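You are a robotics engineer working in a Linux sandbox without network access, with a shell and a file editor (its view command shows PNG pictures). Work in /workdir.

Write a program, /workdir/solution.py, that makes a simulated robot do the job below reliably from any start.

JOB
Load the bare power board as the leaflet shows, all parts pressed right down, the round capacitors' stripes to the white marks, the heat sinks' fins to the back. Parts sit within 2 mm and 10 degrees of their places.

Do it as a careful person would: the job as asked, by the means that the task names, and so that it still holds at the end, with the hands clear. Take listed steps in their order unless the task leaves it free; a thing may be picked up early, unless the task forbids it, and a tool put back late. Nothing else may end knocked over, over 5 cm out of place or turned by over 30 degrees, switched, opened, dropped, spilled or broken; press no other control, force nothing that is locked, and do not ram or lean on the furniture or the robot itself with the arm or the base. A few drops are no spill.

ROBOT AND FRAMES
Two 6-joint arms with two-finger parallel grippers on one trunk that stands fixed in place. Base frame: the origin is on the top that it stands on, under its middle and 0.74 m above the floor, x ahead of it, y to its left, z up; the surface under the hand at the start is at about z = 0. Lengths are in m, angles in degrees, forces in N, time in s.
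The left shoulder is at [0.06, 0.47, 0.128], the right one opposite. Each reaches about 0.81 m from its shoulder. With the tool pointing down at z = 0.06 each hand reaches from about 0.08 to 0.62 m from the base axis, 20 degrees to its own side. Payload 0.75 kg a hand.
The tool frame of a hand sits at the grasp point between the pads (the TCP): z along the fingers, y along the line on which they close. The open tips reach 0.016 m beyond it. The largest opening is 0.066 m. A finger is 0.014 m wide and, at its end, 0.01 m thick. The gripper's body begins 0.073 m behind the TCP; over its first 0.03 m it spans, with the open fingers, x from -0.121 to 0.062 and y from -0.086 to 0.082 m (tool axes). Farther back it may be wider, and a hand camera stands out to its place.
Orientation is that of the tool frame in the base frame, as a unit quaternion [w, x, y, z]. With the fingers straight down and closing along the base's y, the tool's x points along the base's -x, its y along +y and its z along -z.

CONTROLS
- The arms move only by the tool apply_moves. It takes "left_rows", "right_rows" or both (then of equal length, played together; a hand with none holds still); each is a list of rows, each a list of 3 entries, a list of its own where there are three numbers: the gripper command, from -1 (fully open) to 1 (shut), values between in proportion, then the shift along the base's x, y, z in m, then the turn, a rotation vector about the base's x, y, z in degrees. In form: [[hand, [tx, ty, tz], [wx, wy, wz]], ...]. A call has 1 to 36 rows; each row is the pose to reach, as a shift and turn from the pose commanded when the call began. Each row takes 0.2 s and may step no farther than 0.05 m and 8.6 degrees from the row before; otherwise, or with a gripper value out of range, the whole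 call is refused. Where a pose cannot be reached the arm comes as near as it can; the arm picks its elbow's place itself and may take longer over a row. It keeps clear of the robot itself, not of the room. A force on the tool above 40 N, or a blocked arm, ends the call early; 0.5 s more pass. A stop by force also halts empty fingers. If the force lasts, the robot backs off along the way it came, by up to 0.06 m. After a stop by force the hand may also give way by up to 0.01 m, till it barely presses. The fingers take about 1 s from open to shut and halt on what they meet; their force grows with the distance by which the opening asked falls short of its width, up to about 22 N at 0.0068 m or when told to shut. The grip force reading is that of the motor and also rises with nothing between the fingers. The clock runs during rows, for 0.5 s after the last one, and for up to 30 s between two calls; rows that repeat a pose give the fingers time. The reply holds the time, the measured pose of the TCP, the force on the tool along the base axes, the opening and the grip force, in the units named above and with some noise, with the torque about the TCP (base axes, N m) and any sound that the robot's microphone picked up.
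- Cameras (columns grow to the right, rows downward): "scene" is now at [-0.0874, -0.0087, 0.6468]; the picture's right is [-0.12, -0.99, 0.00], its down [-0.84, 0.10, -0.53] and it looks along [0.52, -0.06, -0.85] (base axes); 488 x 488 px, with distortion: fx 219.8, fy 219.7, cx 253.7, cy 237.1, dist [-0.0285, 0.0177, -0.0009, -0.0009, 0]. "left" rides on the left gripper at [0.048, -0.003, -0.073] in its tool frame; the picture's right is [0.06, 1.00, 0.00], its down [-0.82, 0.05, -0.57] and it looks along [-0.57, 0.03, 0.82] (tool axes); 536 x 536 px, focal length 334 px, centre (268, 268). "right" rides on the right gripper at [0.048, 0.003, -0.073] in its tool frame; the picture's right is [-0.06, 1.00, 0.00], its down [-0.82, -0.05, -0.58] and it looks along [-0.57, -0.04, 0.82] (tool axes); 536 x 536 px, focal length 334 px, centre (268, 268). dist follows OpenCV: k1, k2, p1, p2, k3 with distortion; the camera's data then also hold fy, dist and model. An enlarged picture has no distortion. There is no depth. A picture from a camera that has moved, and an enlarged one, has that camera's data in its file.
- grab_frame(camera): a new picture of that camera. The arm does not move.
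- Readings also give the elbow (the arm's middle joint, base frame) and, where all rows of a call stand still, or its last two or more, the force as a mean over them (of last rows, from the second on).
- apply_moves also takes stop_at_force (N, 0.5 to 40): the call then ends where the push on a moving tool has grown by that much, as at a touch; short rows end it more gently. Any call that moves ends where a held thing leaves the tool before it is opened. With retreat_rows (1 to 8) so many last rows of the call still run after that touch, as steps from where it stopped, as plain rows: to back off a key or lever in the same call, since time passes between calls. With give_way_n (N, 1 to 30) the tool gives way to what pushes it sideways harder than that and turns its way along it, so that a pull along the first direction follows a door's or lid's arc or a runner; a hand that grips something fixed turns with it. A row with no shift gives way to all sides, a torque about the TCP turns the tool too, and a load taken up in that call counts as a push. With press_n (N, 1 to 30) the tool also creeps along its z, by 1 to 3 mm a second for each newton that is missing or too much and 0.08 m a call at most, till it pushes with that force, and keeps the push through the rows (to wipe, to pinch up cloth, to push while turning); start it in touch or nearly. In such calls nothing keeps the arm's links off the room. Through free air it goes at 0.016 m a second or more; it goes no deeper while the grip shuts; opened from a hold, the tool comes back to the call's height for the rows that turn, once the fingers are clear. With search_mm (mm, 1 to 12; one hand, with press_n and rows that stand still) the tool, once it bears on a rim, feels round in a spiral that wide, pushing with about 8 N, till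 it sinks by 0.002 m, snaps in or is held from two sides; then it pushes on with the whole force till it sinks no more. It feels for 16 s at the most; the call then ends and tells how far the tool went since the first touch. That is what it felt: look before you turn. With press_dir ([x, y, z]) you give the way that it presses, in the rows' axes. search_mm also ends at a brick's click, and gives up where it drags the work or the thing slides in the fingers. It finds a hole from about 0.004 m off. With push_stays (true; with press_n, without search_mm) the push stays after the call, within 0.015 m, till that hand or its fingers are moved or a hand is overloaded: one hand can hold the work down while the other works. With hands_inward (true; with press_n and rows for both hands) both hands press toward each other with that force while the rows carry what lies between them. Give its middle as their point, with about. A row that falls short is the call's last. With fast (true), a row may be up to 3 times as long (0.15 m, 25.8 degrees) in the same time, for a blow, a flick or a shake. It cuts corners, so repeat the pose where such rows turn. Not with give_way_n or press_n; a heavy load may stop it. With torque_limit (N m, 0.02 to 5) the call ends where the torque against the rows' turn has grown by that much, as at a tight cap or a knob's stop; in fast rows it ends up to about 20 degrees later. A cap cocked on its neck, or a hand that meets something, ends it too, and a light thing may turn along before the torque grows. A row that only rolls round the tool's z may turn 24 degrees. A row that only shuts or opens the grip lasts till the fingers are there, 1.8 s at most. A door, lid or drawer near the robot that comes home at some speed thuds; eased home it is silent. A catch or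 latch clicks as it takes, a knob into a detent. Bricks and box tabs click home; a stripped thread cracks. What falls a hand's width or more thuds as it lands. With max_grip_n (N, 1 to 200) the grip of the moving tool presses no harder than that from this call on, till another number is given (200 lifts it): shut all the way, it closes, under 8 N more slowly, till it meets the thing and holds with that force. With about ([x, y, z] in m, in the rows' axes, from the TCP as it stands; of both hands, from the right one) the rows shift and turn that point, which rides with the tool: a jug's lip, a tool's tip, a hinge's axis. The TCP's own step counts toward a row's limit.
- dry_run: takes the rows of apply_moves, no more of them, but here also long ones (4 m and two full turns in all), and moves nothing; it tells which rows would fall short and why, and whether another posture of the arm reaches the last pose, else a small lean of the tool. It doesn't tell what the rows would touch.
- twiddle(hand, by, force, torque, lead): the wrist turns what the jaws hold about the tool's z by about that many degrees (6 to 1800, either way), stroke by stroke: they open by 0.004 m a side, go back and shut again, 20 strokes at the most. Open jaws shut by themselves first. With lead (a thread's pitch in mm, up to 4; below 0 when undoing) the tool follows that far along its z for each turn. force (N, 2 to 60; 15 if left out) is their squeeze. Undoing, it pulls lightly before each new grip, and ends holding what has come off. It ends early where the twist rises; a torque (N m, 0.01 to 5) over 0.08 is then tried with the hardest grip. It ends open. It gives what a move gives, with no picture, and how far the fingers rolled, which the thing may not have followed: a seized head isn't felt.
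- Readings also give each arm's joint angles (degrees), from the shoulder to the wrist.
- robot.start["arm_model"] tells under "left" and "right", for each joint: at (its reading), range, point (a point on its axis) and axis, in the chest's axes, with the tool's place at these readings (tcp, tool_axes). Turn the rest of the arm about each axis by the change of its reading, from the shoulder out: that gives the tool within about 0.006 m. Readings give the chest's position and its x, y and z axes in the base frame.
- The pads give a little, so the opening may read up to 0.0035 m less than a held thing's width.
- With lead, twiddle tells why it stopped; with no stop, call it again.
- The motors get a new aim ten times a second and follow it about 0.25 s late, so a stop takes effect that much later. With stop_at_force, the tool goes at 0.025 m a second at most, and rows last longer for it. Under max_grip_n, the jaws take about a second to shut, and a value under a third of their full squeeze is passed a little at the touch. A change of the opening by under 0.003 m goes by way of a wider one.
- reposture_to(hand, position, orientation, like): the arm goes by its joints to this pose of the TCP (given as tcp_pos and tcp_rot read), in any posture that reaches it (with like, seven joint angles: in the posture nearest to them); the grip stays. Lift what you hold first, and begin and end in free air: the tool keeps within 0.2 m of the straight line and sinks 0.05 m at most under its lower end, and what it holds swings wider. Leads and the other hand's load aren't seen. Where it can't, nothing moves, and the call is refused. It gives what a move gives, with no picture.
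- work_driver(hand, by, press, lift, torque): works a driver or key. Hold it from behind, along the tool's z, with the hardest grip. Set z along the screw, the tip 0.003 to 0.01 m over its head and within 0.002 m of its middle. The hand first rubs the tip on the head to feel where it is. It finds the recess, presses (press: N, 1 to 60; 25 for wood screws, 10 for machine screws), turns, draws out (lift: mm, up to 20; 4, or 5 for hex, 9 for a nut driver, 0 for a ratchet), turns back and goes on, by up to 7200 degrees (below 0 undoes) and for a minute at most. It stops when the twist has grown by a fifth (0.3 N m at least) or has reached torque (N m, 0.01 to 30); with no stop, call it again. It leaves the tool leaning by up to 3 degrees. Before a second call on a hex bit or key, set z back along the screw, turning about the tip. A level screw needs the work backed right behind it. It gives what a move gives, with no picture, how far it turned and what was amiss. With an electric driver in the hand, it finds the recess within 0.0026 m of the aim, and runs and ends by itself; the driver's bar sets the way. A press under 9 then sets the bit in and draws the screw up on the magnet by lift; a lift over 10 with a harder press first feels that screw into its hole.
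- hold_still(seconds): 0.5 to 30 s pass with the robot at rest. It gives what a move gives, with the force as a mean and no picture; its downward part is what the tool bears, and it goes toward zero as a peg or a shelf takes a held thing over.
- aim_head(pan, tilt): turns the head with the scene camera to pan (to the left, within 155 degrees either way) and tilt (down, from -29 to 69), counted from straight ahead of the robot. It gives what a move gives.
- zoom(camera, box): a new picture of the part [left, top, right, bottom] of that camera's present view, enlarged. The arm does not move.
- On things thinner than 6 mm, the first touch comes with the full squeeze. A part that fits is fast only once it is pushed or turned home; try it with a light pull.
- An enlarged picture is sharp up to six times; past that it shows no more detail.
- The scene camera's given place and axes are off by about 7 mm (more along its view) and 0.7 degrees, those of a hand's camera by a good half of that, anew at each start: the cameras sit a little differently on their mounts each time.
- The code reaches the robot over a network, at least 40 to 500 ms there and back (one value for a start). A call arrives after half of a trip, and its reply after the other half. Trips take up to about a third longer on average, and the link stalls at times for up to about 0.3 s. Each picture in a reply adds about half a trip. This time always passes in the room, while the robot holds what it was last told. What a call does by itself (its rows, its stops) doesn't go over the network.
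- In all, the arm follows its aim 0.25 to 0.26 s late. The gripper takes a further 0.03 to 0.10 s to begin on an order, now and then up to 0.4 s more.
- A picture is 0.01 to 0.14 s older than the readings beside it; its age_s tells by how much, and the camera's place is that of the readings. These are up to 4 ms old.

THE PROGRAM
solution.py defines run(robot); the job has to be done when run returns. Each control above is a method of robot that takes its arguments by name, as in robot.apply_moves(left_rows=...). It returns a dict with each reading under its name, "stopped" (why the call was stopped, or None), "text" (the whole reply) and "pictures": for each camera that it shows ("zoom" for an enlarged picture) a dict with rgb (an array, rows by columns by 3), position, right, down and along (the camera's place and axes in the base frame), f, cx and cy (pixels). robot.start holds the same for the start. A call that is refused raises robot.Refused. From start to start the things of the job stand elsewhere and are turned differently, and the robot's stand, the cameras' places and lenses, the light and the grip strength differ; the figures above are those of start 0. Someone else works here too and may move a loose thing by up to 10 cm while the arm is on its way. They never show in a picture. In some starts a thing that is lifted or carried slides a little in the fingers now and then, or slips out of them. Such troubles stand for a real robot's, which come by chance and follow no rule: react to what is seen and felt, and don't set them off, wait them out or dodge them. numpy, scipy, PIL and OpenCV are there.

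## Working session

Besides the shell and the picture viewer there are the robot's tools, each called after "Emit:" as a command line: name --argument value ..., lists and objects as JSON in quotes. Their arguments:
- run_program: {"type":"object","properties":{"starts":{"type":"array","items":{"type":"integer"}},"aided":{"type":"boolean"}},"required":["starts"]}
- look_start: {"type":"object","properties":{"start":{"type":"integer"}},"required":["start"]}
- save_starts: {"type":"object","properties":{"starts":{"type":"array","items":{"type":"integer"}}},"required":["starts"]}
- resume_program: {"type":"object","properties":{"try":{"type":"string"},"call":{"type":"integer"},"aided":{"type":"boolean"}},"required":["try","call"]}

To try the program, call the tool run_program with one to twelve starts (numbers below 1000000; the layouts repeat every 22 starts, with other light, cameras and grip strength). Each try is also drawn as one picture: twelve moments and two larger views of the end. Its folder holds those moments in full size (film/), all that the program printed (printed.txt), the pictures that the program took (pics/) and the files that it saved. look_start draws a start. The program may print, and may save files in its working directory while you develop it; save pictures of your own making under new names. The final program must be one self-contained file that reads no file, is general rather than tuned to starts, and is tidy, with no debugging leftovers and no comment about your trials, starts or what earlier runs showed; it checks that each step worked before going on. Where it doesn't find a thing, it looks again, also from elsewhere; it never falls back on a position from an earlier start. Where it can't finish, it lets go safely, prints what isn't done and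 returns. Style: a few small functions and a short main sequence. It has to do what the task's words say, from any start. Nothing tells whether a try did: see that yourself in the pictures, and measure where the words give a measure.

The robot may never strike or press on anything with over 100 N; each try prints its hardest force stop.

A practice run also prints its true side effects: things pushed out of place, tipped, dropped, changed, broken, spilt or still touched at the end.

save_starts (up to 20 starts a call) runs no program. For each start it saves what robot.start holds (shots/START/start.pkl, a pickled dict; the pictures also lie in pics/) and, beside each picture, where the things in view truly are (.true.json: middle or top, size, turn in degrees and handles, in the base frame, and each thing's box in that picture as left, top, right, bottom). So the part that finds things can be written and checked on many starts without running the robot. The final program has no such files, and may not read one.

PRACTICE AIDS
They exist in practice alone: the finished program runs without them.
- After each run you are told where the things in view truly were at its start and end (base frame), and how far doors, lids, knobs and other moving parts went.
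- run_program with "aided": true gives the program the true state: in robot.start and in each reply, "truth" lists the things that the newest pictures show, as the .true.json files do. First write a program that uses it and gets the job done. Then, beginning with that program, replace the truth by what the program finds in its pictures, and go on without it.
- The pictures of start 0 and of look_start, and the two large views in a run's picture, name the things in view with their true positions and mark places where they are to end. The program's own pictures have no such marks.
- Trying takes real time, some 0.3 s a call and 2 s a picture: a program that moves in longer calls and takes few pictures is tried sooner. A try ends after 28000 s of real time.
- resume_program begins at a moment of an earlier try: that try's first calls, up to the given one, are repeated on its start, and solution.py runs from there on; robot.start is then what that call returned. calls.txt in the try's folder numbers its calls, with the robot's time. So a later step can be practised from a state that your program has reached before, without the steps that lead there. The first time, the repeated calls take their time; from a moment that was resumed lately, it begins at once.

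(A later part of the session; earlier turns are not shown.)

```bash
cd /workdir; cat src/30_arm.py src/35_rig.py
```

```text
# ---------------------------------------------------------------- one arm

SHOULDERS = {"left": (60, 470, 128.35), "right": (60, -470, 128.35)}
UPPER_ARM, FOREARM, HAND = np.array([59.55, 0, 300]), 300.0, 200.0
LOWEST = np.array([-165, -95, 10, -165, 14, -165]) * DEG
HIGHEST = np.array([165, 66, 170, 165, 121, 165]) * DEG
GIVE = np.array([0.14, 0.13, 0.13, 1.0, 0.9, 1.0]) * DEG / 1000
SAG = np.array([1, 1, 1, 0.7, 0.3, 1])
FRICTION = np.array([0.17, 0.23, 0.2, 0.12, 0.2, 0.1]) * DEG
LOAD_FRICTION = np.array([0, 0.5, 0.5, 0.1, 0.1, 0.1])
TIP, PAD, WIDEST = 16 * Z, 10 * Z, 66.0
CAMERA_PLACES = {"left": (48, -3.2, -73), "right": (48, 3.2, -73)}

# A finger's cross-sections: distance from its tip, extent along x, extent outward from its pad.
FINGER_END = ((0, -7, 7, 0, 10), (36, -7, 7, 0, 10))
FINGER_ROOT = ((29, -9, 9, 0, 17), (36, -18, 15, 0, 24), (60, -22, 20, 0, 30), (89, -28, 28, 0, 38))
FINGER_AS_SEEN = ((0, -1.4, 9.4, 0, 1.7), (70, -26.3, 29.5, 7, 35.3), (89, -26.3, 29.5, 8.9, 35.3))


def chain(q):
    """The poses of upper arm, forearm and tool, from the shoulder."""
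    waist = spin(2, q[..., 0])
    upper = waist @ spin(1, q[..., 1])
    fore = waist @ spin(1, q[..., 1] + q[..., 2] - np.pi / 2)
    tool = fore @ spin(0, q[..., 3]) @ spin(1, q[..., 4]) @ spin(0, q[..., 5]) @ spin(1, np.pi / 2)
    elbow = upper @ UPPER_ARM
    return pose(upper), pose(fore, elbow), pose(tool, elbow + FOREARM * fore[..., 0] + HAND * tool[..., 2])


def angles_for(T):
    """Joint angles for tool poses given from the shoulder."""
    wrist, upper = T[..., :3, 3] - HAND * T[..., :3, 2], norm(UPPER_ARM)
    reach, crook = norm(wrist, axis=-1), np.arctan2(UPPER_ARM[0], UPPER_ARM[2])
    waist = np.arctan2(wrist[..., 1], wrist[..., 0])
    raised = np.arccos(np.clip((upper ** 2 + reach ** 2 - FOREARM ** 2) / (2 * upper * reach), -1, 1))
    shoulder = np.arccos(wrist[..., 2] / reach) - raised - crook
    elbow = np.arccos(np.clip((reach ** 2 - upper ** 2 - FOREARM ** 2) / (2 * upper * FOREARM), -1, 1)) + crook
    fore = spin(2, waist) @ spin(1, shoulder + elbow - np.pi / 2)
    N = np.swapaxes(fore, -1, -2) @ T[..., :3, :3] @ spin(1, -np.pi / 2)
    return np.stack([waist, shoulder, elbow, np.arctan2(N[..., 1, 0], -N[..., 2, 0]),
                     np.arccos(np.clip(N[..., 0, 0], -1, 1)), np.arctan2(N[..., 0, 1], N[..., 0, 2])], -1)


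def leeway(q):
    """How far joint angles are from their limits; the elbow keeps clear of the stretched arm."""
    return np.minimum(q - LOWEST - [0, 0, 22 * DEG, 0, 0, 0], HIGHEST - q).min(-1)


def give(q, push=np.zeros(3)):
    """How far the joints' aims must lead them to bear the arm's weight and a push of the tool (N)."""
    def energy(angles):
        _, fore, tool = chain(angles)
        weights = 8.3 * fore[..., 2, 3] + 4.2 * apply(fore, FOREARM * X)[..., 2] + 9.3 * apply(tool, (-15, 0, -118))[..., 2]
        return SAG * weights + apply(tool, TIP) @ push

    return GIVE * (energy(q[..., None, :] + 1e-5 * np.eye(6)) - energy(q[..., None, :])) / 1e-5


def finger_corners(sections, side, width):
    return np.array([(x, side * (width / 2 + y), TIP[2] - depth) for depth, back, front, inner, outer in sections
                     for x in (back, front) for y in (inner, outer)], float)


@lru_cache(maxsize=None)
def fingers(width, *pieces):
    """Both fingers at this opening, as the solids that touch things or else as the given pieces."""
    return [Solid(finger_corners(sections, side, width)) for side in (-1, 1)
            for sections in pieces or (FINGER_END, FINGER_ROOT)]


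PALM = [box((-22, 22), (-86, 86), (-103, -73)), box((-40, 40), (-40, 40), (-225, -100)),
        box((20, 72), (-18, 18), (-110, -64)), box((-122, -20), (-32, 32), (-158, -86))]
PALM_POINTS = np.concatenate([
    list(product(*[np.linspace(a, b, int((b - a) / 55) + 2) for a, b in zip(s.corners.min(0), s.corners.max(0))]))
    for s in PALM])
LIMBS = [box((-40, 75), (-45, 45), (0, 330)), box((-35, 300), (-35, 35), (-35, 35))]
LIMB_POINTS = [np.array(list(product((-40, 75), (-45, 45), np.linspace(130, 330, 5)))),
               np.array(list(product(np.linspace(-35, 300, 8), (-35, 35), (-35, 35))))]


@lru_cache(maxsize=None)
def hand_points(width):
    """Points on the outside of a hand with this opening, closest together at the finger tips."""
    end = [(x, width / 2 + y, TIP[2] - depth) for depth in (0, 4, 8, 13, 18, 24) for x in (-7, 0, 7) for y in (0, 5, 10)
           if depth == 0 or y == 10 or (x and not y)]
    finger = np.r_[end, finger_corners(FINGER_ROOT, 1, width)]
    return np.concatenate([finger * (1, -1, 1), finger, PALM_POINTS])


def camera_pose(picture):
    axes = Rotation.from_matrix(np.stack([picture[k] for k in ("right", "down", "along")], 1))
    return pose(axes.as_matrix(), 1000 * picture["position"])


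class Arm:
    """What is known of an arm: its readings, its commanded pose, its errors and what it holds."""

    def __init__(self, name, start):
        self.name, self.shoulder = name, shift(SHOULDERS[name])
        self.read(start)
        picture = start["pictures"][name]
        self.focal, self.pixels = picture["f"], len(picture["rgb"])
        self.given_mount = inv(self.nominal(self.q)) @ camera_pose(picture)
        self.tool_offset = shift(self.given_mount[:3, 3] - CAMERA_PLACES[name])
        self.set_errors(np.zeros(18))
        self.guess_aim()
        self.opening, self.load = WIDEST, None

    def read(self, reply):
        self.readings = reply[f"{self.name}_joint angles"]
        angles = np.delete(self.readings, 2) * DEG
        T = self.nominal(angles * (-1, 1, 1, -1, 1, -1) if self.name == "left" else angles)
        T[:3, 3] = 1000 * np.array(reply[f"{self.name}_tcp_pos"])
        self.q = self.nominal_angles(T)
        self.width = 1000 * reply[f"{self.name}_gripper_width"]
        self.force = np.array(reply[f"{self.name}_contact_force"])

    def set_errors(self, errors):
        """Six joint offsets, then small moves of the camera's mount and of the arm's foot."""
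        self.errors, self.offsets = errors, errors[:6]
        self.mount = inv(self.tool_offset) @ self.given_mount @ nudge(errors[6:12])
        self.foot = self.shoulder @ nudge(errors[12:])

    def nominal(self, q):
        return self.shoulder @ chain(q)[2]

    def nominal_angles(self, T):
        return angles_for(inv(self.shoulder) @ T)

    def links(self, q=None):
        """Where upper arm, forearm and tool truly are at these joint readings."""
        upper, fore, tool = (self.foot @ T for T in chain((self.q if q is None else q) + self.offsets))
        return upper, fore, tool @ self.tool_offset

    def tool(self, q=None):
        return self.links(q)[2]

    def solve(self, T):
        return angles_for(inv(self.foot) @ T @ inv(self.tool_offset)) - self.offsets

    def miss(self, T):
        """How far the finger tips are from where this pose has them."""
        return apply(self.tool(), TIP) - apply(T, TIP)

    @property
    def carried(self):
        """The load as it lies in the room."""
        return Part(self.load.name, self.tool() @ self.load.pose)

    @property
    def gap(self):
        return round(self.width if self.load else self.opening)

    def points(self, q):
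        """Points on the outside of the arm and its load."""
        upper, fore, tool = self.links(q)
        load = [apply(tool @ self.load.pose, self.load.shape.hull.corners)] if self.load else []
        return np.concatenate([apply(upper, LIMB_POINTS[0]), apply(fore, LIMB_POINTS[1]),
                               apply(tool, hand_points(self.gap)), *load], -2)

    def solids(self, q=None, seen=False):
        """The arm with its load, or else the bare arm as it is seen."""
        upper, fore, tool = self.links(q)
        hand = fingers(self.gap, FINGER_AS_SEEN) if seen else fingers(self.gap)
        load = [self.load.solid] if self.load and not seen else []
        return [LIMBS[0].at(upper), LIMBS[1].at(fore), *[solid.at(tool) for solid in hand + PALM + load]]

    def room(self, q, solids, enough):
        """How far the arm and its load keep from the solids, and the hand from its own upper arm."""
        upper, _, tool = self.links(q)
        own = clearance(apply(inv(upper) @ tool, PALM_POINTS), LIMBS[:1], enough) + 12
        return np.minimum(clearance(self.points(q), solids, enough).min(-1), own.min(-1))

    def aims_along(self, path, push=np.zeros(3)):
        """Joint aims that lead the joints along a path, against weight and friction."""
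        senses, sense, lead = [], np.zeros(6), give(path, push)
        for step in np.diff(path, axis=0, prepend=[self.q]):
            sense = np.where(abs(step) > 0.03 * DEG, np.sign(step), sense)
            senses.append(sense)
        return path + lead + senses * (FRICTION + LOAD_FRICTION * abs(lead))

    def guess_aim(self):
        """For when the robot has set the commanded pose itself."""
        self.aim, self.aim_known = self.nominal(self.q + give(self.q, -self.force)), False
# ---------------------------------------------------------------- moving and looking

def octagon(middle, radius, height):
    corners = spin(2, (np.arange(8) + 0.5) * np.pi / 4)[:, :, 0] * radius / np.cos(np.pi / 8)
    return Solid(np.r_[corners, corners + height * Z] + (*middle[:2], 0))


FIXTURES = [box((-2000, 2000), (-2000, 2000), (-500, 0)), octagon((0, 0), 60, 70),
            box((-120, 30), (-30, 30), (0, 900)),
            *[octagon(foot, *size) for foot in SHOULDERS.values() for size in ((102, 20), (60, 165))]]
KEEP_OUT = [Solid(lathe([(118, 0), (118, 80), (85, 100)], "", at=(*foot[:2], 0), sides=16).corners)
            for foot in SHOULDERS.values()]
DOWNWARD, NEVER = spin(1, np.pi), 1e6


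def spaced(arm, waypoints):
    """Joint angles along waypoints in equal steps of about one row each."""
    corners = np.array([arm.q, *waypoints])
    fine = np.concatenate([np.linspace(a, b, 25) for a, b in zip(corners, corners[1:])])
    T = arm.nominal(fine)
    steps = np.maximum(norm(np.diff(T[:, :3, 3], axis=0), axis=1) / 40, norm(rotvec(T[1:] @ inv(T[:-1])), axis=1) / (7 * DEG))
    return fine, np.r_[0, np.cumsum(np.maximum(steps, abs(np.diff(fine, axis=0)).max(1) / (12 * DEG)))]


def eased(count):
    """Shares of a way at each row, starting and ending gently."""
    speeds = np.minimum(1, np.minimum(np.arange(1, count + 1), np.arange(count, 0, -1)) / 2.5)
    return np.cumsum(speeds) / speeds.sum()


class Rig:
    """The robot's two arms and cameras."""

    def __init__(self, robot):
        self.robot = robot
        self.arms = [Arm(name, robot.start) for name in SHOULDERS]

    def other(self, arm):
        return self.arms[arm is self.arms[0]]

    def read(self, reply):
        for arm in self.arms:
            arm.read(reply)

    def relax(self, arm):
        """Commands the pose that the arm has: that ends any push and makes the commanded pose known."""
        T = arm.nominal(arm.q + give(arm.q))
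        with suppress(self.robot.Refused):
            self.read(self.robot.reposture_to(
                hand=arm.name, position=(T[:3, 3] / 1000).tolist(), like=list(arm.readings),
                orientation=np.roll(Rotation.from_matrix(T[:3, :3]).as_quat(), 1).tolist()))
            arm.aim, arm.aim_known = T, True

    def send(self, poses, **options):
        """One call that plays commanded poses; tells why it was stopped, if it was."""
        rows = {f"{arm.name}_rows": [[1 - 2 * arm.opening / WIDEST, ((T[:3, 3] - arm.aim[:3, 3]) / 1000).tolist(),
                                      (rotvec(T @ inv(arm.aim)) / DEG).tolist()] for T in Ts]
                for arm, Ts in poses.items()}
        try:
            reply = self.robot.apply_moves(**rows, **options)
        except self.robot.Refused as refusal:
            raise Trouble(f"a move was refused ({refusal})") from None
        self.read(reply)
        note("reply", reply)
        for arm, Ts in poses.items():
            arm.aim = Ts[-1]
        for arm in self.arms if reply["stopped"] else poses if options else []:
            arm.guess_aim()
            self.relax(arm)
        for arm in self.arms:
            if arm.load and arm.width < 0.5:
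                part, arm.load = arm.carried, None
                raise Lost(part, "has slipped out of the fingers")
        return reply["stopped"]

    def play(self, poses):
        """Plays commanded poses, with more rows put in where a step is too long."""
        tracks = np.stack([[arm.aim, *Ts] for arm, Ts in poses.items()], 1)
        rows = []
        for a, b in zip(tracks, tracks[1:]):
            spins, shifts = rotvec(b @ inv(a)), (b - a)[:, :3, 3]
            count = int(max(norm(spins, axis=1).max() / (8.5 * DEG), norm(shifts, axis=1).max() / 49)) + 1
            rows += [pose(Rotation.from_rotvec(spins * t).as_matrix() @ a[:, :3, :3], a[:, :3, 3] + shifts * t)
                     for t in np.arange(1, count + 1) / count]
        for chunk in np.array_split(np.array(rows), (len(rows) + 35) // 36):
            stopped = self.send(dict(zip(poses, np.swapaxes(chunk, 0, 1))))
            if stopped:
                raise Trouble(f"a move was stopped ({stopped})")

    def follow(self, routes):
        """Leads arms through their joint waypoints together."""
        for arm in routes:
            if not arm.aim_known:
                self.relax(arm)
        ways = {arm: spaced(arm, waypoints) for arm, waypoints in routes.items()}
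        shares, poses = eased(int(max(length[-1] for _, length in ways.values()) + 2.5)), {}
        for arm, (fine, length) in ways.items():
            path = np.stack([np.interp(shares * length[-1], length, column) for column in fine.T], 1)
            poses[arm] = arm.nominal(arm.aims_along(path))
        self.play(poses)
        for arm, waypoints in routes.items():
            miss = arm.miss(arm.tool(waypoints[-1]))
            if norm(miss) > 7:
                note("missed", arm.name, miss, arm.q / DEG, waypoints[-1] / DEG)
                self.relax(arm)
            if norm(miss) > 25:
                raise Trouble(f"the {arm.name} arm did not arrive")

    def step(self, arm, T, push=np.zeros(3)):
        """A short straight move of the tool; joints that are nearly there are left alone."""
        here = arm.tool()
        spin_by, shift_by = rotvec(T @ inv(here)), (T - here)[:3, 3]
        count = int(max(norm(shift_by) / 12, norm(spin_by) / (4 * DEG))) + 1
        path = arm.solve(np.array([shift(shift_by * t) @ turn(spin_by * t, here[:3, 3]) @ here for t in eased(count)]))
        if leeway(path).min() < min(leeway(arm.q), 0) - 8 * DEG:
            raise DeadEnd(f"a step is out of the {arm.name} arm's reach")
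        path = np.where(abs(path - arm.q).max(0) > 0.05 * DEG, path, arm.q)
        self.play({arm: arm.nominal(arm.aims_along(path, push))})

    def settle(self, arm, T, within, tries):
        """Steps until the finger tips are within a distance (one, or one for each axis) of their place."""
        for _ in range(tries):
            if norm(arm.miss(T) / within) < 1:
                break
            self.step(arm, T)

    def bear_down(self, arm, T, force):
        """Pushes the tool down with about this force, keeping it over a pose."""
        self.step(arm, shift((arm.miss(T)[2] - 1.5) * Z) @ T, -force * Z)

    def feel_round(self, arm):
        """Lets the tool feel in a spiral for where its load sinks in."""
        self.send({arm: [arm.aim] * 2}, press_n=12, press_dir=[0, 0, -1], search_mm=4)

    def grip(self, arm, opening, push=np.zeros(3)):
        """Sets the opening, with the arm aimed where it is so that it does not creep on."""
        arm.opening = float(np.clip(opening, 0, WIDEST))
        self.play({arm: [arm.nominal(arm.q + give(arm.q, push))]})

    def look(self, arm, at=None, span=70.0):
        """A picture of the arm's camera; about a point, it is enlarged to show a span of mm."""
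        if at is None:
            picture = self.robot.grab_frame(camera=arm.name)["pictures"][arm.name]
            given = camera_pose(picture)
        else:
            size, local = arm.pixels, apply(inv(arm.tool() @ arm.mount), at)
            half = np.clip(arm.focal * span / local[2], size / 6, size - 2) / 2
            centre = np.clip(arm.focal * local[:2] / local[2] + size / 2, half, size - half)
            picture = self.robot.zoom(camera=arm.name, box=np.r_[centre - half, centre + half].tolist())
            picture = picture["pictures"]["zoom"]
            given = camera_pose(picture)
        arm.q = arm.nominal_angles(given @ inv(arm.given_mount))
        screens = [s.at(arm.tool()) for s in fingers(round(arm.width), FINGER_AS_SEEN)]
        screens += self.other(arm).solids(seen=True)
        return View(picture["rgb"], picture["f"], (picture["cx"] - 0.5, picture["cy"] - 0.5),
                    arm.tool() @ arm.mount, screens)


def free_along(arm, waypoints, solids, margin):
    """Whether the way keeps its margin, or as much of it as its two ends have."""
    fine, length = spaced(arm, waypoints)
    at = np.linspace(0, length[-1], int(length[-1] * 2.5) + 3)
    path = np.stack([np.interp(at, length, column) for column in fine.T], 1)
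    room = arm.room(path, solids, margin + 1)
    needed = np.minimum(margin, np.minimum(room[0] + 4 * at, room[-1] + 4 * at[::-1]) - 1)
    return (room >= needed).all()


def route(arm, goal, solids, margin=18):
    """Joint waypoints to a goal, by way of raised or drawn-in poses if the direct way is not free."""
    def detours(q):
        T = arm.tool(q)
        back, inward = -T[:3, 2], unit((arm.tool(resting(arm)) - T)[:3, 3])
        moves = [60 * Z, 50 * back, 130 * Z, 60 * back + 80 * Z, 200 * Z, 130 * inward]
        options = [arm.solve(shift(move) @ T) for move in moves]
        options += [q + np.array([0, -a, b, 0, 0, 0]) * DEG for a, b in ((12, 0), (25, 5), (40, 30))]
        return [[]] + [[v] for v in options if leeway(v) > -5 * DEG and abs(v - q).max() < 60 * DEG]

    middle = [[], [np.r_[(arm.q[0] + goal[0]) / 2, -25 * DEG, 90 * DEG, (arm.q[3:] + goal[3:]) / 2]]]
    ways = [a + m + b + [goal] for m in middle for a in detours(arm.q) for b in detours(goal)]
    ways.sort(key=lambda way: norm(np.diff([arm.q, *way], axis=0) * (3, 3, 2, 1, 1, 1), axis=1).sum())
    for way in ways:
        if free_along(arm, way, solids, margin):
            return way
    return None


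def effort(arm, q):
    """About how many seconds the way to these joint angles takes."""
    return norm((q - arm.q) * (2.2, 2.2, 1.5, 1.3, 1.3, 1.3), axis=-1)


def strain(q):
    """The cost of a posture near the joints' limits or with the forearm rolled far."""
    room = leeway(q)
    return np.where(room > 0, 2 * np.exp(-abs(room) / (5 * DEG)) + 0.3 * q[..., 3] ** 2 + 0.05 * q[..., 5] ** 2, NEVER)


def viewpoints(arm, target, distances, sights, solids, margin=15):
    """Free joint angles from which the camera sees a target above its fingers, and their lines of sight."""
    cameras = np.array([pose(facing(sight), target - distance * sight) for distance in distances for sight in sights])
    rolls = pose(spin(2, np.arange(12) * np.pi / 6) @ spin(0, -8 * DEG))
    cameras = (cameras[:, None] @ rolls).reshape(-1, 4, 4)
    q = arm.solve(cameras @ inv(arm.mount))
    good = np.flatnonzero(leeway(q) > 0)
    good = good[arm.room(q[good], solids, margin + 1) > margin]
    return q[good], unit(target - cameras[good, :3, 3])


def downward_sights(steepest, count=200):
    return np.array([-Z] + [s for s in directions(count) if -s[2] > np.cos(steepest * DEG)])


def travel(rig, goals, solids):
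    """Brings arms to joint angles by free ways: together if they stay apart, else one after the other."""
    ways = {arm: route(arm, q, solids + rig.other(arm).solids()) for arm, q in goals.items()}
    if None not in ways.values() and (len(ways) == 1 or stay_apart(ways)):
        return rig.follow(ways)
    for arm in sorted(goals, key=lambda arm: ways[arm] is None):
        way = route(arm, goals[arm], solids + rig.other(arm).solids())
        if way is None:
            raise DeadEnd(f"no free way for the {arm.name} arm")
        rig.follow({arm: way})


def stay_apart(ways):
    paths = []
    for arm, waypoints in ways.items():
        fine, length = spaced(arm, waypoints)
        paths.append(fine[np.searchsorted(length, np.linspace(0, length[-1], 20)).clip(0, len(fine) - 1)])
    first, second = ways
    return all(clearance(first.points(a), second.solids(b)).min() > 15 for a, b in zip(*paths))


def resting(arm):
    side = np.sign(arm.shoulder[1, 3])
    return arm.solve(pose(spin(2, -side * 20 * DEG) @ DOWNWARD, (290, side * 420, 210)))


def park(rig, arm, solids):
    if effort(arm, resting(arm)) > 0.3:
        travel(rig, {arm: resting(arm)}, solids)


def bring(rig, arm, q, solids):
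    """Brings an arm to joint angles; the other one withdraws if it is near the way there."""
    other, goals = rig.other(arm), {arm: q}
    if clearance(arm.points(np.linspace(arm.q, q, 6)), other.solids(), 60).min() < 50:
        goals[other] = resting(other)
    travel(rig, goals, solids)


def visit(rig, arm, target, distances, sights, solids):
    """Brings a camera to the handiest of the given viewpoints."""
    options, _ = viewpoints(arm, target, distances, sights, solids)
    if not len(options):
        raise DeadEnd("no viewpoint is in reach")
    arm.opening = WIDEST
    bring(rig, arm, options[(effort(arm, options) + strain(options)).argmin()], solids)
```

```bash
cd /workdir; cat src/40_calibrate.py src/42_bench.py src/45_survey.py
```

```text
# ---------------------------------------------------------------- calibrating on the board's print

ERROR_SPREAD = np.r_[np.array([0.7, 0.7, 0.7, 3, 3, 3, 0.4, 0.4, 0.4]) * DEG, 4, 4, 4,
                     np.array([0.3, 0.3, 0.05]) * DEG, 5, 5, 4]
Sighting = namedtuple("Sighting", "arm q points rays")


def board_pose(x, y, heading):
    return pose(spin(2, heading), (x, y, BOARD_TOP))


def heading_of(T):
    return np.arctan2(T[1, 0], T[0, 0])


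def sighting(arm, view, fit):
    points, _, merit = edge_merit(PRINT, fit.pose, view, 0.8)
    points = points[merit > 0.5]
    points = points[::len(points) // 16 + 1]
    return Sighting(arm, arm.q, points, unit(apply(inv(view.camera) @ fit.pose, points)))


def fit_errors(arms, sightings, board):
    """Sets the arms' errors to agree with the sightings; gives the board's pose and each one's misfit."""
    def misfits(x):
        for arm, errors in zip(arms, x[3:].reshape(2, -1)):
            arm.set_errors(errors * ERROR_SPREAD)
        T = board_pose(x[0], x[1], x[2] / 100)
        return [(unit(apply(inv(s.arm.tool(s.q) @ s.arm.mount) @ T, s.points)) - s.rays) / 0.003 for s in sightings]

    start = np.r_[board[:2, 3], 100 * heading_of(board), *[arm.errors / ERROR_SPREAD for arm in arms]]
    x = least_squares(lambda x: np.r_[np.concatenate(misfits(x)).ravel(), x[3:]], start, method="lm").x
    return board_pose(x[0], x[1], x[2] / 100), [norm(m, axis=1).mean() for m in misfits(x)]


def varied(candidates, taken, count, start):
    """Joint angles that differ most from each other, in a short order."""
    weights, chosen = np.array([2, 2, 2, 1.3, 1.6, 0.6]), []
    for _ in range(count):
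        chosen.append(candidates[cdist(candidates * weights, (taken + chosen) * weights).min(1).argmax()])
    tours = np.array([[start, *order] for order in permutations(chosen)])
    return list(tours[norm(np.diff(tours, axis=1), axis=2).sum(1).argmin(), 1:])


def find_board(rig, solids):
    """The board's rough pose, from overhead views of one hand or else the other."""
    for arm, y in zip(rig.arms * 2, (60, -60, 220, -220)):
        park(rig, rig.other(arm), solids)
        visit(rig, arm, np.array([340, y, 0]), (340, 300), downward_sights(20), solids)
        fit = search_print(rig.look(arm), np.array([340, y]), 220, np.arange(90) * 4 * DEG)
        if fit.score > 150 and fit.share > 0.5:
            return board_pose(*fit.pose[:2, 3], heading_of(fit.pose))
    raise Trouble("the board was not found")


def calibrate(rig):
    """Learns both arms' errors from varied views of the board; gives the board's pose."""
    solids = FIXTURES + KEEP_OUT + [LOW_THINGS.at(shift(25 * Z)), *[LEAFLET.at(shift((290, y, 40))) for y in (-230, 230)]]
    board, sightings = find_board(rig, solids), []
    for arm in rig.arms:
        other = rig.other(arm)
        park(rig, other, solids)
        around = solids + other.solids()
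        spots = [apply(board, (x, 0, 0)) for x in (-50, 50)]
        options = np.concatenate([viewpoints(arm, spot, (170, 240), downward_sights(42), around, 25)[0] for spot in spots])
        options = options[(abs(options[:, 3]) < 75 * DEG) & (abs(options[:, 5]) < 110 * DEG)]
        for q in varied(options, [options.mean(0)], 7, arm.q):
            travel(rig, {arm: q}, solids)
            view = rig.look(arm)
            fit = search_print(view, board[:2, 3], 44, heading_of(board) + np.arange(-9, 10, 3) * DEG)
            if fit.score > 150 and fit.share > 0.55:
                sightings.append(sighting(arm, view, fit))
                board, misfits = fit_errors(rig.arms, sightings, board)
    note("calibrated", np.array(misfits), board, *[a.errors / ERROR_SPREAD for a in rig.arms])
    if min(sum(s.arm is arm for s in sightings) for arm in rig.arms) < 5 or max(misfits) > 2.5:
        raise Trouble("the views of the board disagree")
    return board
# ---------------------------------------------------------------- where everything is

PLAIN = 30.0
MAT_TOP, FOAM_TOP = 7.0, 15.0
MAT = box((-160, 160), (-450, 450), (-9, MAT_TOP))
FOAMS = [box((-125, 125), (y - 120, y + 120), (0, FOAM_TOP)) for y in (-300, 300)]
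LEAFLET = Solid(np.array([(x, y, z) for y in (-212, 212) for x, z in ((176, 0), (312, 268), (330, 0))], float))
LOW_THINGS = box((60, 900), (-900, 900), (0, 50))


class Part:
    """A part with its pose (in the room, or in the tool's frame while it is held) and the evidence for it."""

    def __init__(self, name, T, score=99.0):
        self.name, self.shape, self.pose, self.score = name, SHAPES[name], T, score

    @property
    def middle(self):
        return apply(self.pose, self.shape.middle)

    @property
    def solid(self):
        return self.shape.hull.at(self.pose)


def hovering(part, solids):
    """How far a part seems to float over the solids; pins that stick in the foam do not count."""
    gaps = clearance(apply(part.pose, part.shape.corners), solids)
    stuck = part.pose[2, 2] > 0.99 and gaps.min() < -2.5
    return gaps[part.shape.corners[:, 2] >= (0 if stuck else -PIN)].min()


class Bench:
    """The board, the furniture round it, the loose parts that are known and the slots that are filled."""

    def __init__(self, board):
        self.board, self.loose, self.filled = board, [], []
        self.mistakes, self.astray = [], {}
        self.furnish(board[:2, 3], 16)

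    def furnish(self, middle, leaflet_shift):
        self.mat = shift((*middle, 0))
        self.foams = [foam.at(self.mat) for foam in FOAMS]
        self.leaflet = LEAFLET.at(self.mat @ shift(leaflet_shift * Y))

    def forget(self, part):
        """Strikes a part from the record; one that had been seen plainly is to be sought near there."""
        self.loose = [other for other in self.loose if other is not part]
        self.mistakes.append(part.middle)
        if part.score > PLAIN:
            self.astray[part.name] = part.middle

    def seat(self, slot):
        return self.board @ shift(slot[1:])

    @property
    def holder(self):
        return [s.at(self.board) for s in HOLDER]

    @property
    def furniture(self):
        return FIXTURES + self.foams + [MAT.at(self.mat), self.leaflet] + self.holder

    @property
    def seated(self):
        return [Part(slot.name, self.seat(slot)) for slot in self.filled]

    def solids(self, *without):
        parts = [part for part in self.loose if part not in without] + self.seated
        return self.furniture + [s.at(self.board) for s in CLIPS] + [part.solid for part in parts]

    @property
    def no_go(self):
        """What the arms keep clear of on their ways, unknown low things included."""
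        return self.solids() + KEEP_OUT + [LOW_THINGS]
# ---------------------------------------------------------------- finding the loose parts

GROUND = 12.0
MAP_STEP, MAP_HALF = 1.5, 180


def standing_out(flat):
    """How much each pixel differs from what runs on for longer than any part in some direction."""
    log = (np.log(cv2.medianBlur(flat, 3) + np.float32(25)) * 100 - 320).clip(0, 255).astype(np.uint8)
    opened, closed = np.zeros_like(log), np.full_like(log, 255)
    for angle in np.arange(16) * np.pi / 16:
        end = np.round(25 * spin(2, angle)[:2, 0]).astype(int)
        line = cv2.line(np.zeros((51, 51), np.uint8), tuple(25 - end), tuple(25 + end), 1)
        opened = np.maximum(opened, cv2.morphologyEx(log, cv2.MORPH_OPEN, line))
        closed = np.minimum(closed, cv2.morphologyEx(log, cv2.MORPH_CLOSE, line))
    return np.maximum(log - opened.astype(np.float32), closed - log.astype(np.float32)).max(-1) / 100


def grid(centre, step, half, height):
    ticks = np.arange(-half, half + 1) * step
    return np.stack([*np.meshgrid(ticks + centre[0], ticks + centre[1]), np.full((len(ticks),) * 2, height)], -1)


def spots_in(view, centre, hues):
    """Places about a centre where something small stands out and has the given hues, the clearest first."""
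    def flat(image):
        return view.flattened(image, shift((*centre[:2], GROUND)), MAP_STEP, MAP_HALF)

    marks = soft((standing_out(flat(view.rgb)) - 0.2) / 0.08)
    for hue in hues:
        marks *= 2.5 * flat(likeness(view.hsv, hue))
    marks = cv2.GaussianBlur(marks, (0, 0), 4)
    peaks = (marks == cv2.dilate(marks, np.ones((13, 13)))) & (marks > 0.2)
    return grid(centre, MAP_STEP, MAP_HALF, GROUND)[peaks][np.argsort(-marks[peaks])]


def nearest_arm(rig, point):
    return min(rig.arms, key=lambda arm: norm(point - arm.shoulder[:3, 3]))


def measure_furniture(rig, bench):
    """Finds the mat by its two pink foams, and the leaflet by the pictures in its bottom row."""
    centre, match = bench.board[:3, 3], 0
    for side in (-1, 1):
        target = centre + side * 300 * Y
        arm = nearest_arm(rig, target)
        visit(rig, arm, target, (330, 290), downward_sights(25), bench.no_go)
        view, points = rig.look(arm), grid(target, 1, 220, FOAM_TOP)
        pink = likeness(sample(view.hsv, view.project(points)), "foam") - 0.4
        shown = np.array([view.shows(row) for row in points])
        match = match + cv2.blur(pink * shown, (250, 240))[130:-130, 130:-130]
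    middle = centre[:2] + cv2.minMaxLoc(match)[3] - 90
    arm = nearest_arm(rig, centre - 60 * Y)
    sights = [s for s in downward_sights(50) if s[0] > 0.4]
    visit(rig, arm, np.r_[middle + (190, -40), 40], (300, 260), sights, bench.no_go)
    view = rig.look(arm)
    points = np.array([(178 + 0.45 * up, y, 0.89 * up) for y in range(-240, 140) for up in range(25, 70, 5)]) + (*middle, 0)
    saturation = sample(view.hsv, view.project(points))[:, 1]
    shown = view.shows(points)
    profile = ((saturation - saturation[shown].mean()) * shown).reshape(380, -1).sum(1)
    pictures = np.repeat((-1.5, 0, 1, 0, -1.5, 0, 1), (31, 7, 94, 7, 54, 9, 95))
    bench.furnish(middle, np.correlate(profile, pictures).argmax() - 35)
    note("furniture", middle, np.correlate(profile, pictures).argmax() - 35)


def hues_of(name):
    return set(SHAPES[name].colours) & set(HUES)


def identify(view, spot, names):
    """The likeliest of the named parts at a spot; the grey ones are tried if no coloured one is plain."""
    hsv = view.flattened(view.hsv, pose(facing(unit(spot - view.eye)), spot), 1, 22)
    coloured = [name for name in names for hue in hues_of(name) if 15 < likeness(hsv, hue).sum() < 1300]
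    fits = {name: spot_fit(SHAPES[name], [view], spot, 14, 8) for name in coloured}
    if not any(fit.score > PLAIN and fit.share > 0.6 for fit in fits.values()):
        fits |= {name: spot_fit(SHAPES[name], [view], spot, 14, 8) for name in names if not hues_of(name)}
    if not fits:
        return None
    name = max(fits, key=lambda name: fits[name].score)
    fit = best_way_round(SHAPES[name], fits[name], [view])
    note("spot", Part(name, fit.pose), fit, [view])
    return Part(name, fit.pose, fit.score) if fit.score > 5 and fit.share > 0.42 else None


def in_full_view(view, points, margin):
    """Whether a view shows the points with their surroundings, and from near enough."""
    around = [view.shows(points + margin * move) for move in (0 * Z, X, -X, Y, -Y)]
    return np.all(around, 0) & (norm(points - view.eye, axis=1) < 430)


class Search:
    """A look over the bench for parts of some names: on and about the mat, or farther and on the board too."""

    def __init__(self, rig, bench, names, wide, hues=frozenset()):
        self.rig, self.bench, self.names, self.wide, self.hues = rig, bench, names, wide, hues
        self.tried = []

    def possible(self, points):
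        """Whether parts could lie at these points."""
        bench, margin = self.bench, 190 if self.wide else 85
        free = clearance(points + 20 * Z, [*FIXTURES, bench.leaflet] + ([] if self.wide else bench.holder)) > 4
        return free & (abs(points - bench.mat[:3, 3])[:, :2] < MAT.corners.max(0)[:2] + margin).all(1)

    def new_spots(self, view, centre):
        """Spots that have not been looked into and that nothing known accounts for."""
        bench = self.bench
        for spot in spots_in(view, centre, self.hues):
            raised = view.on_level(view.project(spot), BOARD_TOP + 7)
            on_board = (abs(apply(inv(bench.board), raised)[:2]) < (125, 90)).all()
            known = [s.at(bench.board) for s in CLIPS] if on_board else bench.holder
            known += [part.solid for part in bench.loose + bench.seated
                      if part.score > PLAIN and self.hues <= hues_of(part.name)]
            spot = raised if on_board else spot
            if (self.wide or not on_board) and all(norm(spot - other) > 14 for other in self.tried) \
                    and self.possible(spot[None])[0] and in_full_view(view, spot[None], 25)[0] \
                    and not blocked(spot[None] - 2 * Z, view.eye, known, -2.5)[0]:
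                self.tried.append(spot)
                yield spot

    def look_into(self, arm, spot):
        """Records the part at a spot, slid along the line of sight until it rests on something; gives it if new."""
        bench, view = self.bench, self.rig.look(arm, spot, 90)
        part = identify(view, spot, self.names)
        if not part or sum(norm(part.middle - place) < 15 for place in bench.mistakes) > 1:
            return None
        for _ in range(3):
            gap = np.clip(hovering(part, bench.furniture), -6, 6)
            part.pose = shift(unit(part.middle - view.eye) * gap) @ part.pose
        same = [other for other in bench.loose if other.name == part.name and norm(part.middle - other.middle) < 14]
        bench.loose = [other for other in bench.loose if other not in same] + [max([part, *same], key=score_of)]
        return None if same else part

    def parts(self, near):
        """New parts, sought outward from a place: a plain one at once, doubtful ones when their view is done."""
        rig, bench = self.rig, self.bench
        unseen = grid(bench.mat[:2, 3], 35, 19, GROUND).reshape(-1, 3)
        unseen = unseen[self.possible(unseen) & (unseen[:, 0] > 20)]
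        unseen[clearance(unseen, bench.holder) < 3, 2] = BOARD_TOP + 12
        while len(unseen):
            unseen = unseen[np.argsort(norm(unseen - near, axis=1))]
            centre = unseen[norm(unseen - unseen[0], axis=1) < 130].mean(0)
            arm, found = nearest_arm(rig, centre), []
            try:
                visit(rig, arm, centre, (310, 250), downward_sights(35), bench.no_go)
            except DeadEnd:
                unseen = unseen[norm(unseen - unseen[0], axis=1) > 60]
                continue
            view = rig.look(arm)
            view.screens += [bench.leaflet, *FIXTURES[1:]]
            note("overview", centre, len(unseen))
            for spot in self.new_spots(view, centre):
                found += filter(None, [self.look_into(arm, spot)])
                if len(self.names) == 1 and found and found[-1].score > PLAIN:
                    break
            else:
                unseen = unseen[~in_full_view(view, unseen, 38) & (norm(unseen - unseen[0], axis=1) > 40)]
            yield from sorted(found, key=score_of, reverse=True)
```

```bash
cd /workdir; cat src/50_plan.py
```

```text
# ---------------------------------------------------------------- choosing how to hold a part

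HANDOVER_COST, HANDOVER_SLACK, STANDOFF = 3.0, 4.0, 55.0


class Holds:
    """Tool poses in a part's frame, with the width held, the opening that clears the part, and a cost."""

    def __init__(self, poses, widths, spans, costs):
        self.poses, self.widths, self.spans, self.costs = poses, widths, spans, costs

    def __getitem__(self, which):
        return Holds(*[column[which] for column in vars(self).values()])

    def __len__(self):
        return len(self.costs)

    def __or__(self, other):
        return Holds(*map(np.concatenate, zip(vars(self).values(), vars(other).values())))

    def dearer(self, costs):
        """The same holds with costs added, the cheapest first and the impossible ones left out."""
        costs = self.costs + costs
        return Holds(self.poses, self.widths, self.spans, costs)[np.argsort(costs)[:np.sum(costs < NEVER)]]


def thickness_map(shape, frame):
    """Cells of the frame's x-z plane that the part covers, and its least and greatest y at each."""
    ticks = np.arange(-int(shape.radius), shape.radius)
    cells = np.array(list(product(ticks, [0], ticks)))
    low, high = np.full(len(cells), 99.0), np.full(len(cells), -99.0)
    for colour in {piece.colour for piece in shape.pieces if not piece.mark} - {"pin"}:
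        planes = Solid(np.concatenate([p.corners for p in shape.pieces if p.colour == colour])).planes @ frame
        limits = -(cells @ planes[:, :3].T + planes[:, 3]) / (planes[:, 1] + 1e-9)
        a, b = limits[:, planes[:, 1] < -1e-9].max(1), limits[:, planes[:, 1] > -1e-9].min(1)
        low, high = np.where(a < b, np.minimum(low, a), low), np.where(a < b, np.maximum(high, b), high)
    return cells[low < high], low[low < high], high[low < high]


@lru_cache(maxsize=2)
def all_holds(shape):
    """Every pinch in which the finger tips lie well on two opposite sides of a part."""
    axis, found = round_axis(shape), []
    leans, depths = (48, np.arange(4, 10, 0.75)) if axis == 0 else (24, np.array([4, 5.5, 7.5, 10, 13, 16, 20]))
    for closing in spin(2, np.arange(4) * np.pi / 2) if axis is None else spin(axis, np.arange(12) * np.pi / 6):
        frame = pose(closing, shape.middle)
        cells, low, high = thickness_map(shape, frame)
        for R in spin(1, np.arange(leans) * 2 * np.pi / leans):
            x, _, z = (cells @ R).T
            tips = np.array(list(product(np.arange(-16, 17, 4), z.min() + depths)))
            side, depth = x - tips[:, :1], tips[:, 1:] - z
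            under = (depth > -1) & (abs(side) < 8)
            top = np.where(under, high, -99).max(1, keepdims=True)
            bottom = np.where(under, low, 99).min(1, keepdims=True)
            patches = (high > top - 0.7) * (low < bottom + 0.7) * np.exp(-(side / 6.5) ** 6) * (depth / 2).clip(0, 1)
            for (a, b), y1, y0, area, moment in zip(tips, top[:, 0], bottom[:, 0], patches.sum(1), patches @ cells):
                if area > 26:
                    y = (y0 + y1) / 2
                    found.append((frame @ pose(R) @ shift((a, y, b) - TIP), y1 - y0,
                                  2 * max(high.max() - y, y - low.min()), 4 * np.exp(-area / 70) + norm(moment) / area / 10))
    return Holds(*map(np.array, zip(*found))).dearer(0)


def rough_holds(part):
    """Pinches across a lying part's middle from all sides: not firm, but good enough to move it."""
    corners = apply(part.pose, part.shape.corners) - part.middle
    levels = max(corners[:, 2].min() + 1.5, -8) + np.array([0, 3, 6])
    heading, lean, level = np.array(list(product(np.arange(24) * 15 * DEG, np.arange(-3, 4) * 15 * DEG,
                                                 levels[levels < corners[:, 2].max() - 2.4]))).T
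    R = spin(2, heading) @ spin(1, np.pi + lean)
    low, high = (corners @ R[:, :, 1].T).min(0), (corners @ R[:, :, 1].T).max(0)
    depth = -(level + 7 * abs(np.sin(lean))) / np.cos(lean)
    poses = pose(R, part.middle) @ shift(np.outer((low + high) / 2, Y) + np.outer(depth, Z) - TIP)
    askew = 1 - abs(R[:, :, 1] @ part.pose[:3, :3]).max(1)
    return Holds(inv(part.pose) @ poses, np.full(len(R), 2 * part.shape.half.min()), high - low,
                 6 + 12 * askew + (level - levels[0]) / 1.5)


def shuffled(holds, failures):
    """The holds with their costs varied, so that after a failure others are chosen."""
    rng = np.random.default_rng(failures)
    return holds.dearer(min(failures, 3) * 0.8 * (1 + np.sin(holds.poses[:, :3, 1:3].reshape(-1, 6) @ rng.normal(0, 2, 6))))


def hand_outline(holds, slack):
    """Points round each hold's hand in its tool frame, from shut to opened by a slack on each side."""
    shut = hand_points(0)
    side, outward = np.sign(hand_points(2) - shut), np.minimum(abs(shut[:, 1]) / 10, 1)
    spread = holds.widths[:, None] / 2 + outward * ((holds.spans - holds.widths)[:, None] / 2 + slack)
    return (shut + side * spread[..., None]).astype(np.float32)


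def hand_distance(points, holds, slack):
    """The least distance of each set of points, given in the tool's frame, from that hold's hand."""
    folded = points.copy()
    beyond = abs(points[..., 1]) - holds.widths[:, None] / 2
    folded[..., 1] = beyond - beyond.clip(0, (holds.spans - holds.widths)[:, None] / 2 + slack)
    return np.minimum(clearance(folded, fingers(0)[2:], 6), clearance(points, PALM, 24) / 4).min(1)


def tightness(room, least):
    return np.where(room > least, 3 * np.exp((least - np.maximum(room, least)) / 1.3), NEVER)


def placing_costs(arm, holds, T, solids, slack, retreat):
    """The cost of each hold on a part that stands at T, for reach, lean and room round the hand."""
    tools = T @ holds.poses
    lean = np.arccos(np.clip(-tools[:, 2, 2], -1, 1))
    costs = np.where(lean < 50 * DEG, (lean / (30 * DEG)) ** 2, NEVER)
    k = np.flatnonzero(costs < NEVER)
    q = [arm.solve(U) for U in (tools[k], shift(retreat * Z) @ tools[k], tools[k] @ shift(-retreat * Z))]
    costs[k] += np.max([strain(angles) for angles in q], 0)
    k = np.flatnonzero(costs < NEVER)
    points = apply(tools[k], hand_outline(holds[k], slack))
    room = clearance(points, solids + KEEP_OUT, 12)
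    room[:, -len(PALM_POINTS):] = room[:, -len(PALM_POINTS):] / 2 - 2
    costs[k] += tightness(room.min(1, initial=12), 0)
    return costs


def seating_costs(bench, arm, holds, slot):
    """For each of the part's ways round and each hold, the cost of seating the part with it."""
    off_axis = norm(apply(holds.poses, PAD)[:, :2] - SHAPES[slot.name].middle[:2], axis=1)
    lean = 1 - abs(holds.poses[:, 2, 2]) if slot.name != "fuse" else 0
    return np.array([placing_costs(arm, holds, bench.seat(slot) @ twin, bench.solids(), 2, 40)
                     for twin in twins(SHAPES[slot.name])]) + (off_axis / 5) ** 2 + 8 * lean


def picking_costs(bench, arm, holds, part):
    """For each hold the cost of picking the part up with it, and the slack that the fingers get."""
    solids, slacks = bench.solids(part), np.array([5, 3.5, 2])
    T = shift(-np.clip(hovering(part, solids), -2.5, 2.5) * Z) @ part.pose
    costs = np.array([placing_costs(arm, holds, T, solids, slack, STANDOFF) + 2 / (slack - 1) for slack in slacks])
    return costs.min(0), slacks[costs.argmin(0)]


def passable(holds, partners, enough):
    """The holds that can pass a part to or from one of the partners, with the whole cost."""
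    best = np.full(len(holds), NEVER)
    facing_each = holds.poses[:, :3, 2] @ partners.poses[:, :3, 2].T
    first, second = np.nonzero(facing_each < 0.55)
    costs = HANDOVER_COST + partners.costs[second] + 1.5 * (facing_each[first, second] + 0.1) ** 2
    order = np.argsort(holds.costs[first] + costs)[:90000]
    for k in np.array_split(order, len(order) // 1500 + 1):
        k = k[costs[k] < best[first[k]] - 0.3]
        a, b = holds[first[k]], partners[second[k]]
        between = (inv(a.poses) @ b.poses).astype(np.float32)
        room = hand_distance(apply(between, hand_outline(b, HANDOVER_SLACK)), a, HANDOVER_SLACK)
        free = room > 1.3
        back = apply(inv(between[free]).astype(np.float32), hand_outline(a[free], HANDOVER_SLACK))
        room[free] = np.minimum(room[free], hand_distance(back, b[free], HANDOVER_SLACK))
        np.minimum.at(best, first[k], costs[k] + 2 * tightness(room, 1.3))
        if np.sum(best < NEVER) >= enough and len(k) and (holds.costs + best).min() < (a.costs + costs[k]).max() + 0.5:
            break
    return holds.dearer(best)


class Ways:
    """The holds from which each arm can get a part into its slot, at once or through the other hand."""

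    def __init__(self, rig, bench, slot, failures=0):
        self.rig, self.bench, self.slot = rig, bench, slot
        self.holds = shuffled(all_holds(SHAPES[slot.name]), failures)
        self.seating = {arm: self.direct(arm, self.holds) for arm in rig.arms}

    def direct(self, arm, holds):
        return holds.dearer(seating_costs(self.bench, arm, holds, self.slot).min(0))

    @lru_cache(maxsize=2)
    def between(self, arm):
        return passable(self.holds[:2500], self.seating[self.rig.other(arm)][:200], 200)

    def onward(self, arm, holds, limit=NEVER):
        """The holds with the cost of all that is still to come; ways dearer than a limit are not sought."""
        other, ways = self.rig.other(arm), self.direct(arm, holds)
        for count, seating in ((1, self.seating[other]), (2, self.seating[arm])):
            if len(seating) and len(holds):
                least = holds.costs[0] + seating.costs[0] + count * HANDOVER_COST + (count - 1) * self.holds.costs[0]
                if least + 1 < ways.costs.min(initial=limit):
                    ways = ways | passable(holds[:600], seating[:400] if count == 1 else self.between(other), 1)
        return ways.dearer(0)


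def levelling(part):
    """For a round part, the turn about its axis after which some of its holds close level."""
    axis, up = round_axis(part.shape), part.pose[2, :3]
    if axis is None:
        return np.eye(4)
    return turn(np.arctan2(up[(axis + 2) % 3], up[(axis + 1) % 3]) * np.eye(3)[axis], part.shape.middle)


def plan_pick(rig, bench, part, ways=None):
    """The best arm and hold for picking a part up, with a view to seating it if ways are given."""
    holds, best = (ways.holds if ways else all_holds(part.shape))[:], (NEVER, None, None)
    holds.poses = levelling(part) @ holds.poses
    holds = holds if ways else holds | rough_holds(part)
    for arm in sorted(rig.arms, key=lambda arm: norm(part.middle - arm.shoulder[:3, 3])):
        picks = holds.dearer(picking_costs(bench, arm, holds, part)[0])
        picks = ways.onward(arm, picks, best[0]) if ways else picks
        if len(picks) and picks.costs[0] < best[0]:
            best = picks.costs[0], arm, picks[:1]
    return best


def present_hold(arm):
    tool, body = inv(arm.load.pose), apply(arm.load.pose, arm.load.shape.corners)
    span = 2 * abs(body[:, 1]).max()
    return Holds(tool[None], np.array([min(arm.width + 2, span)]), np.array([span]), np.zeros(1))


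def plan_meeting(rig, bench, giver, hold):
    """Joint angles at which the giver offers its load so that the other hand can take it with a hold."""
    taker, solids = rig.other(giver), bench.no_go
    turns = np.array([facing(z) @ spin(2, roll) for z in directions(260) if z[2] < 0.3 for roll in np.arange(18) * np.pi / 9])
    places = np.array(list(product((260, 340), np.arange(-240, 241, 80), (125, 165, 215, 275))), float)
    over_foam = clearance(places * (1, 1, 0), bench.foams) < -14
    taking, found = giver.load.pose @ hold.poses[0], []
    for place, soft_landing in zip(places, over_foam):
        tools = pose(turns, place) @ shift(-TIP)
        a, b = giver.solve(tools), taker.solve(tools @ taking)
        costs = strain(a) + strain(b) + place[2] / 120 - 0.7 * soft_landing + effort(giver, a) / 15
        found += [(costs[k], tools[k]) for k in np.argsort(costs)[:12] if costs[k] < NEVER]
    for _, T in sorted(found, key=lambda pair: pair[0]):
        back = np.array([np.eye(4), shift(-STANDOFF * Z)])
        a, b = giver.solve(T @ back), taker.solve(T @ taking @ back)
        if min(leeway(a).min(), leeway(b).min()) > 0 and taker.room(b, solids, 16).min() > 15 \
                and giver.room(a, solids + taker.solids(b[0])[:2], 16).min() > 15:
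            return a[0], b[1]
    return None


def plan_handover(rig, bench, giver, ways):
    """The other hand's hold and the arms' meeting, or None if the giver had better seat its load itself."""
    held, taker = present_hold(giver), rig.other(giver)
    own = ways.direct(giver, held).costs.min(initial=NEVER)
    if own < HANDOVER_COST + 2:
        return None
    holds = passable(ways.seating[taker], held, 20)
    if holds.costs.min(initial=NEVER) > 2 * HANDOVER_COST + 3:
        holds = (holds | passable(ways.between(taker), held, 20)).dearer(0)
    for k in np.flatnonzero(holds.costs < own)[:8]:
        meeting = plan_meeting(rig, bench, giver, holds[[k]])
        if meeting:
            return holds[[k]], meeting
    if own >= NEVER:
        raise DeadEnd(f"the {giver.load.name} cannot be passed on")
    return None
```

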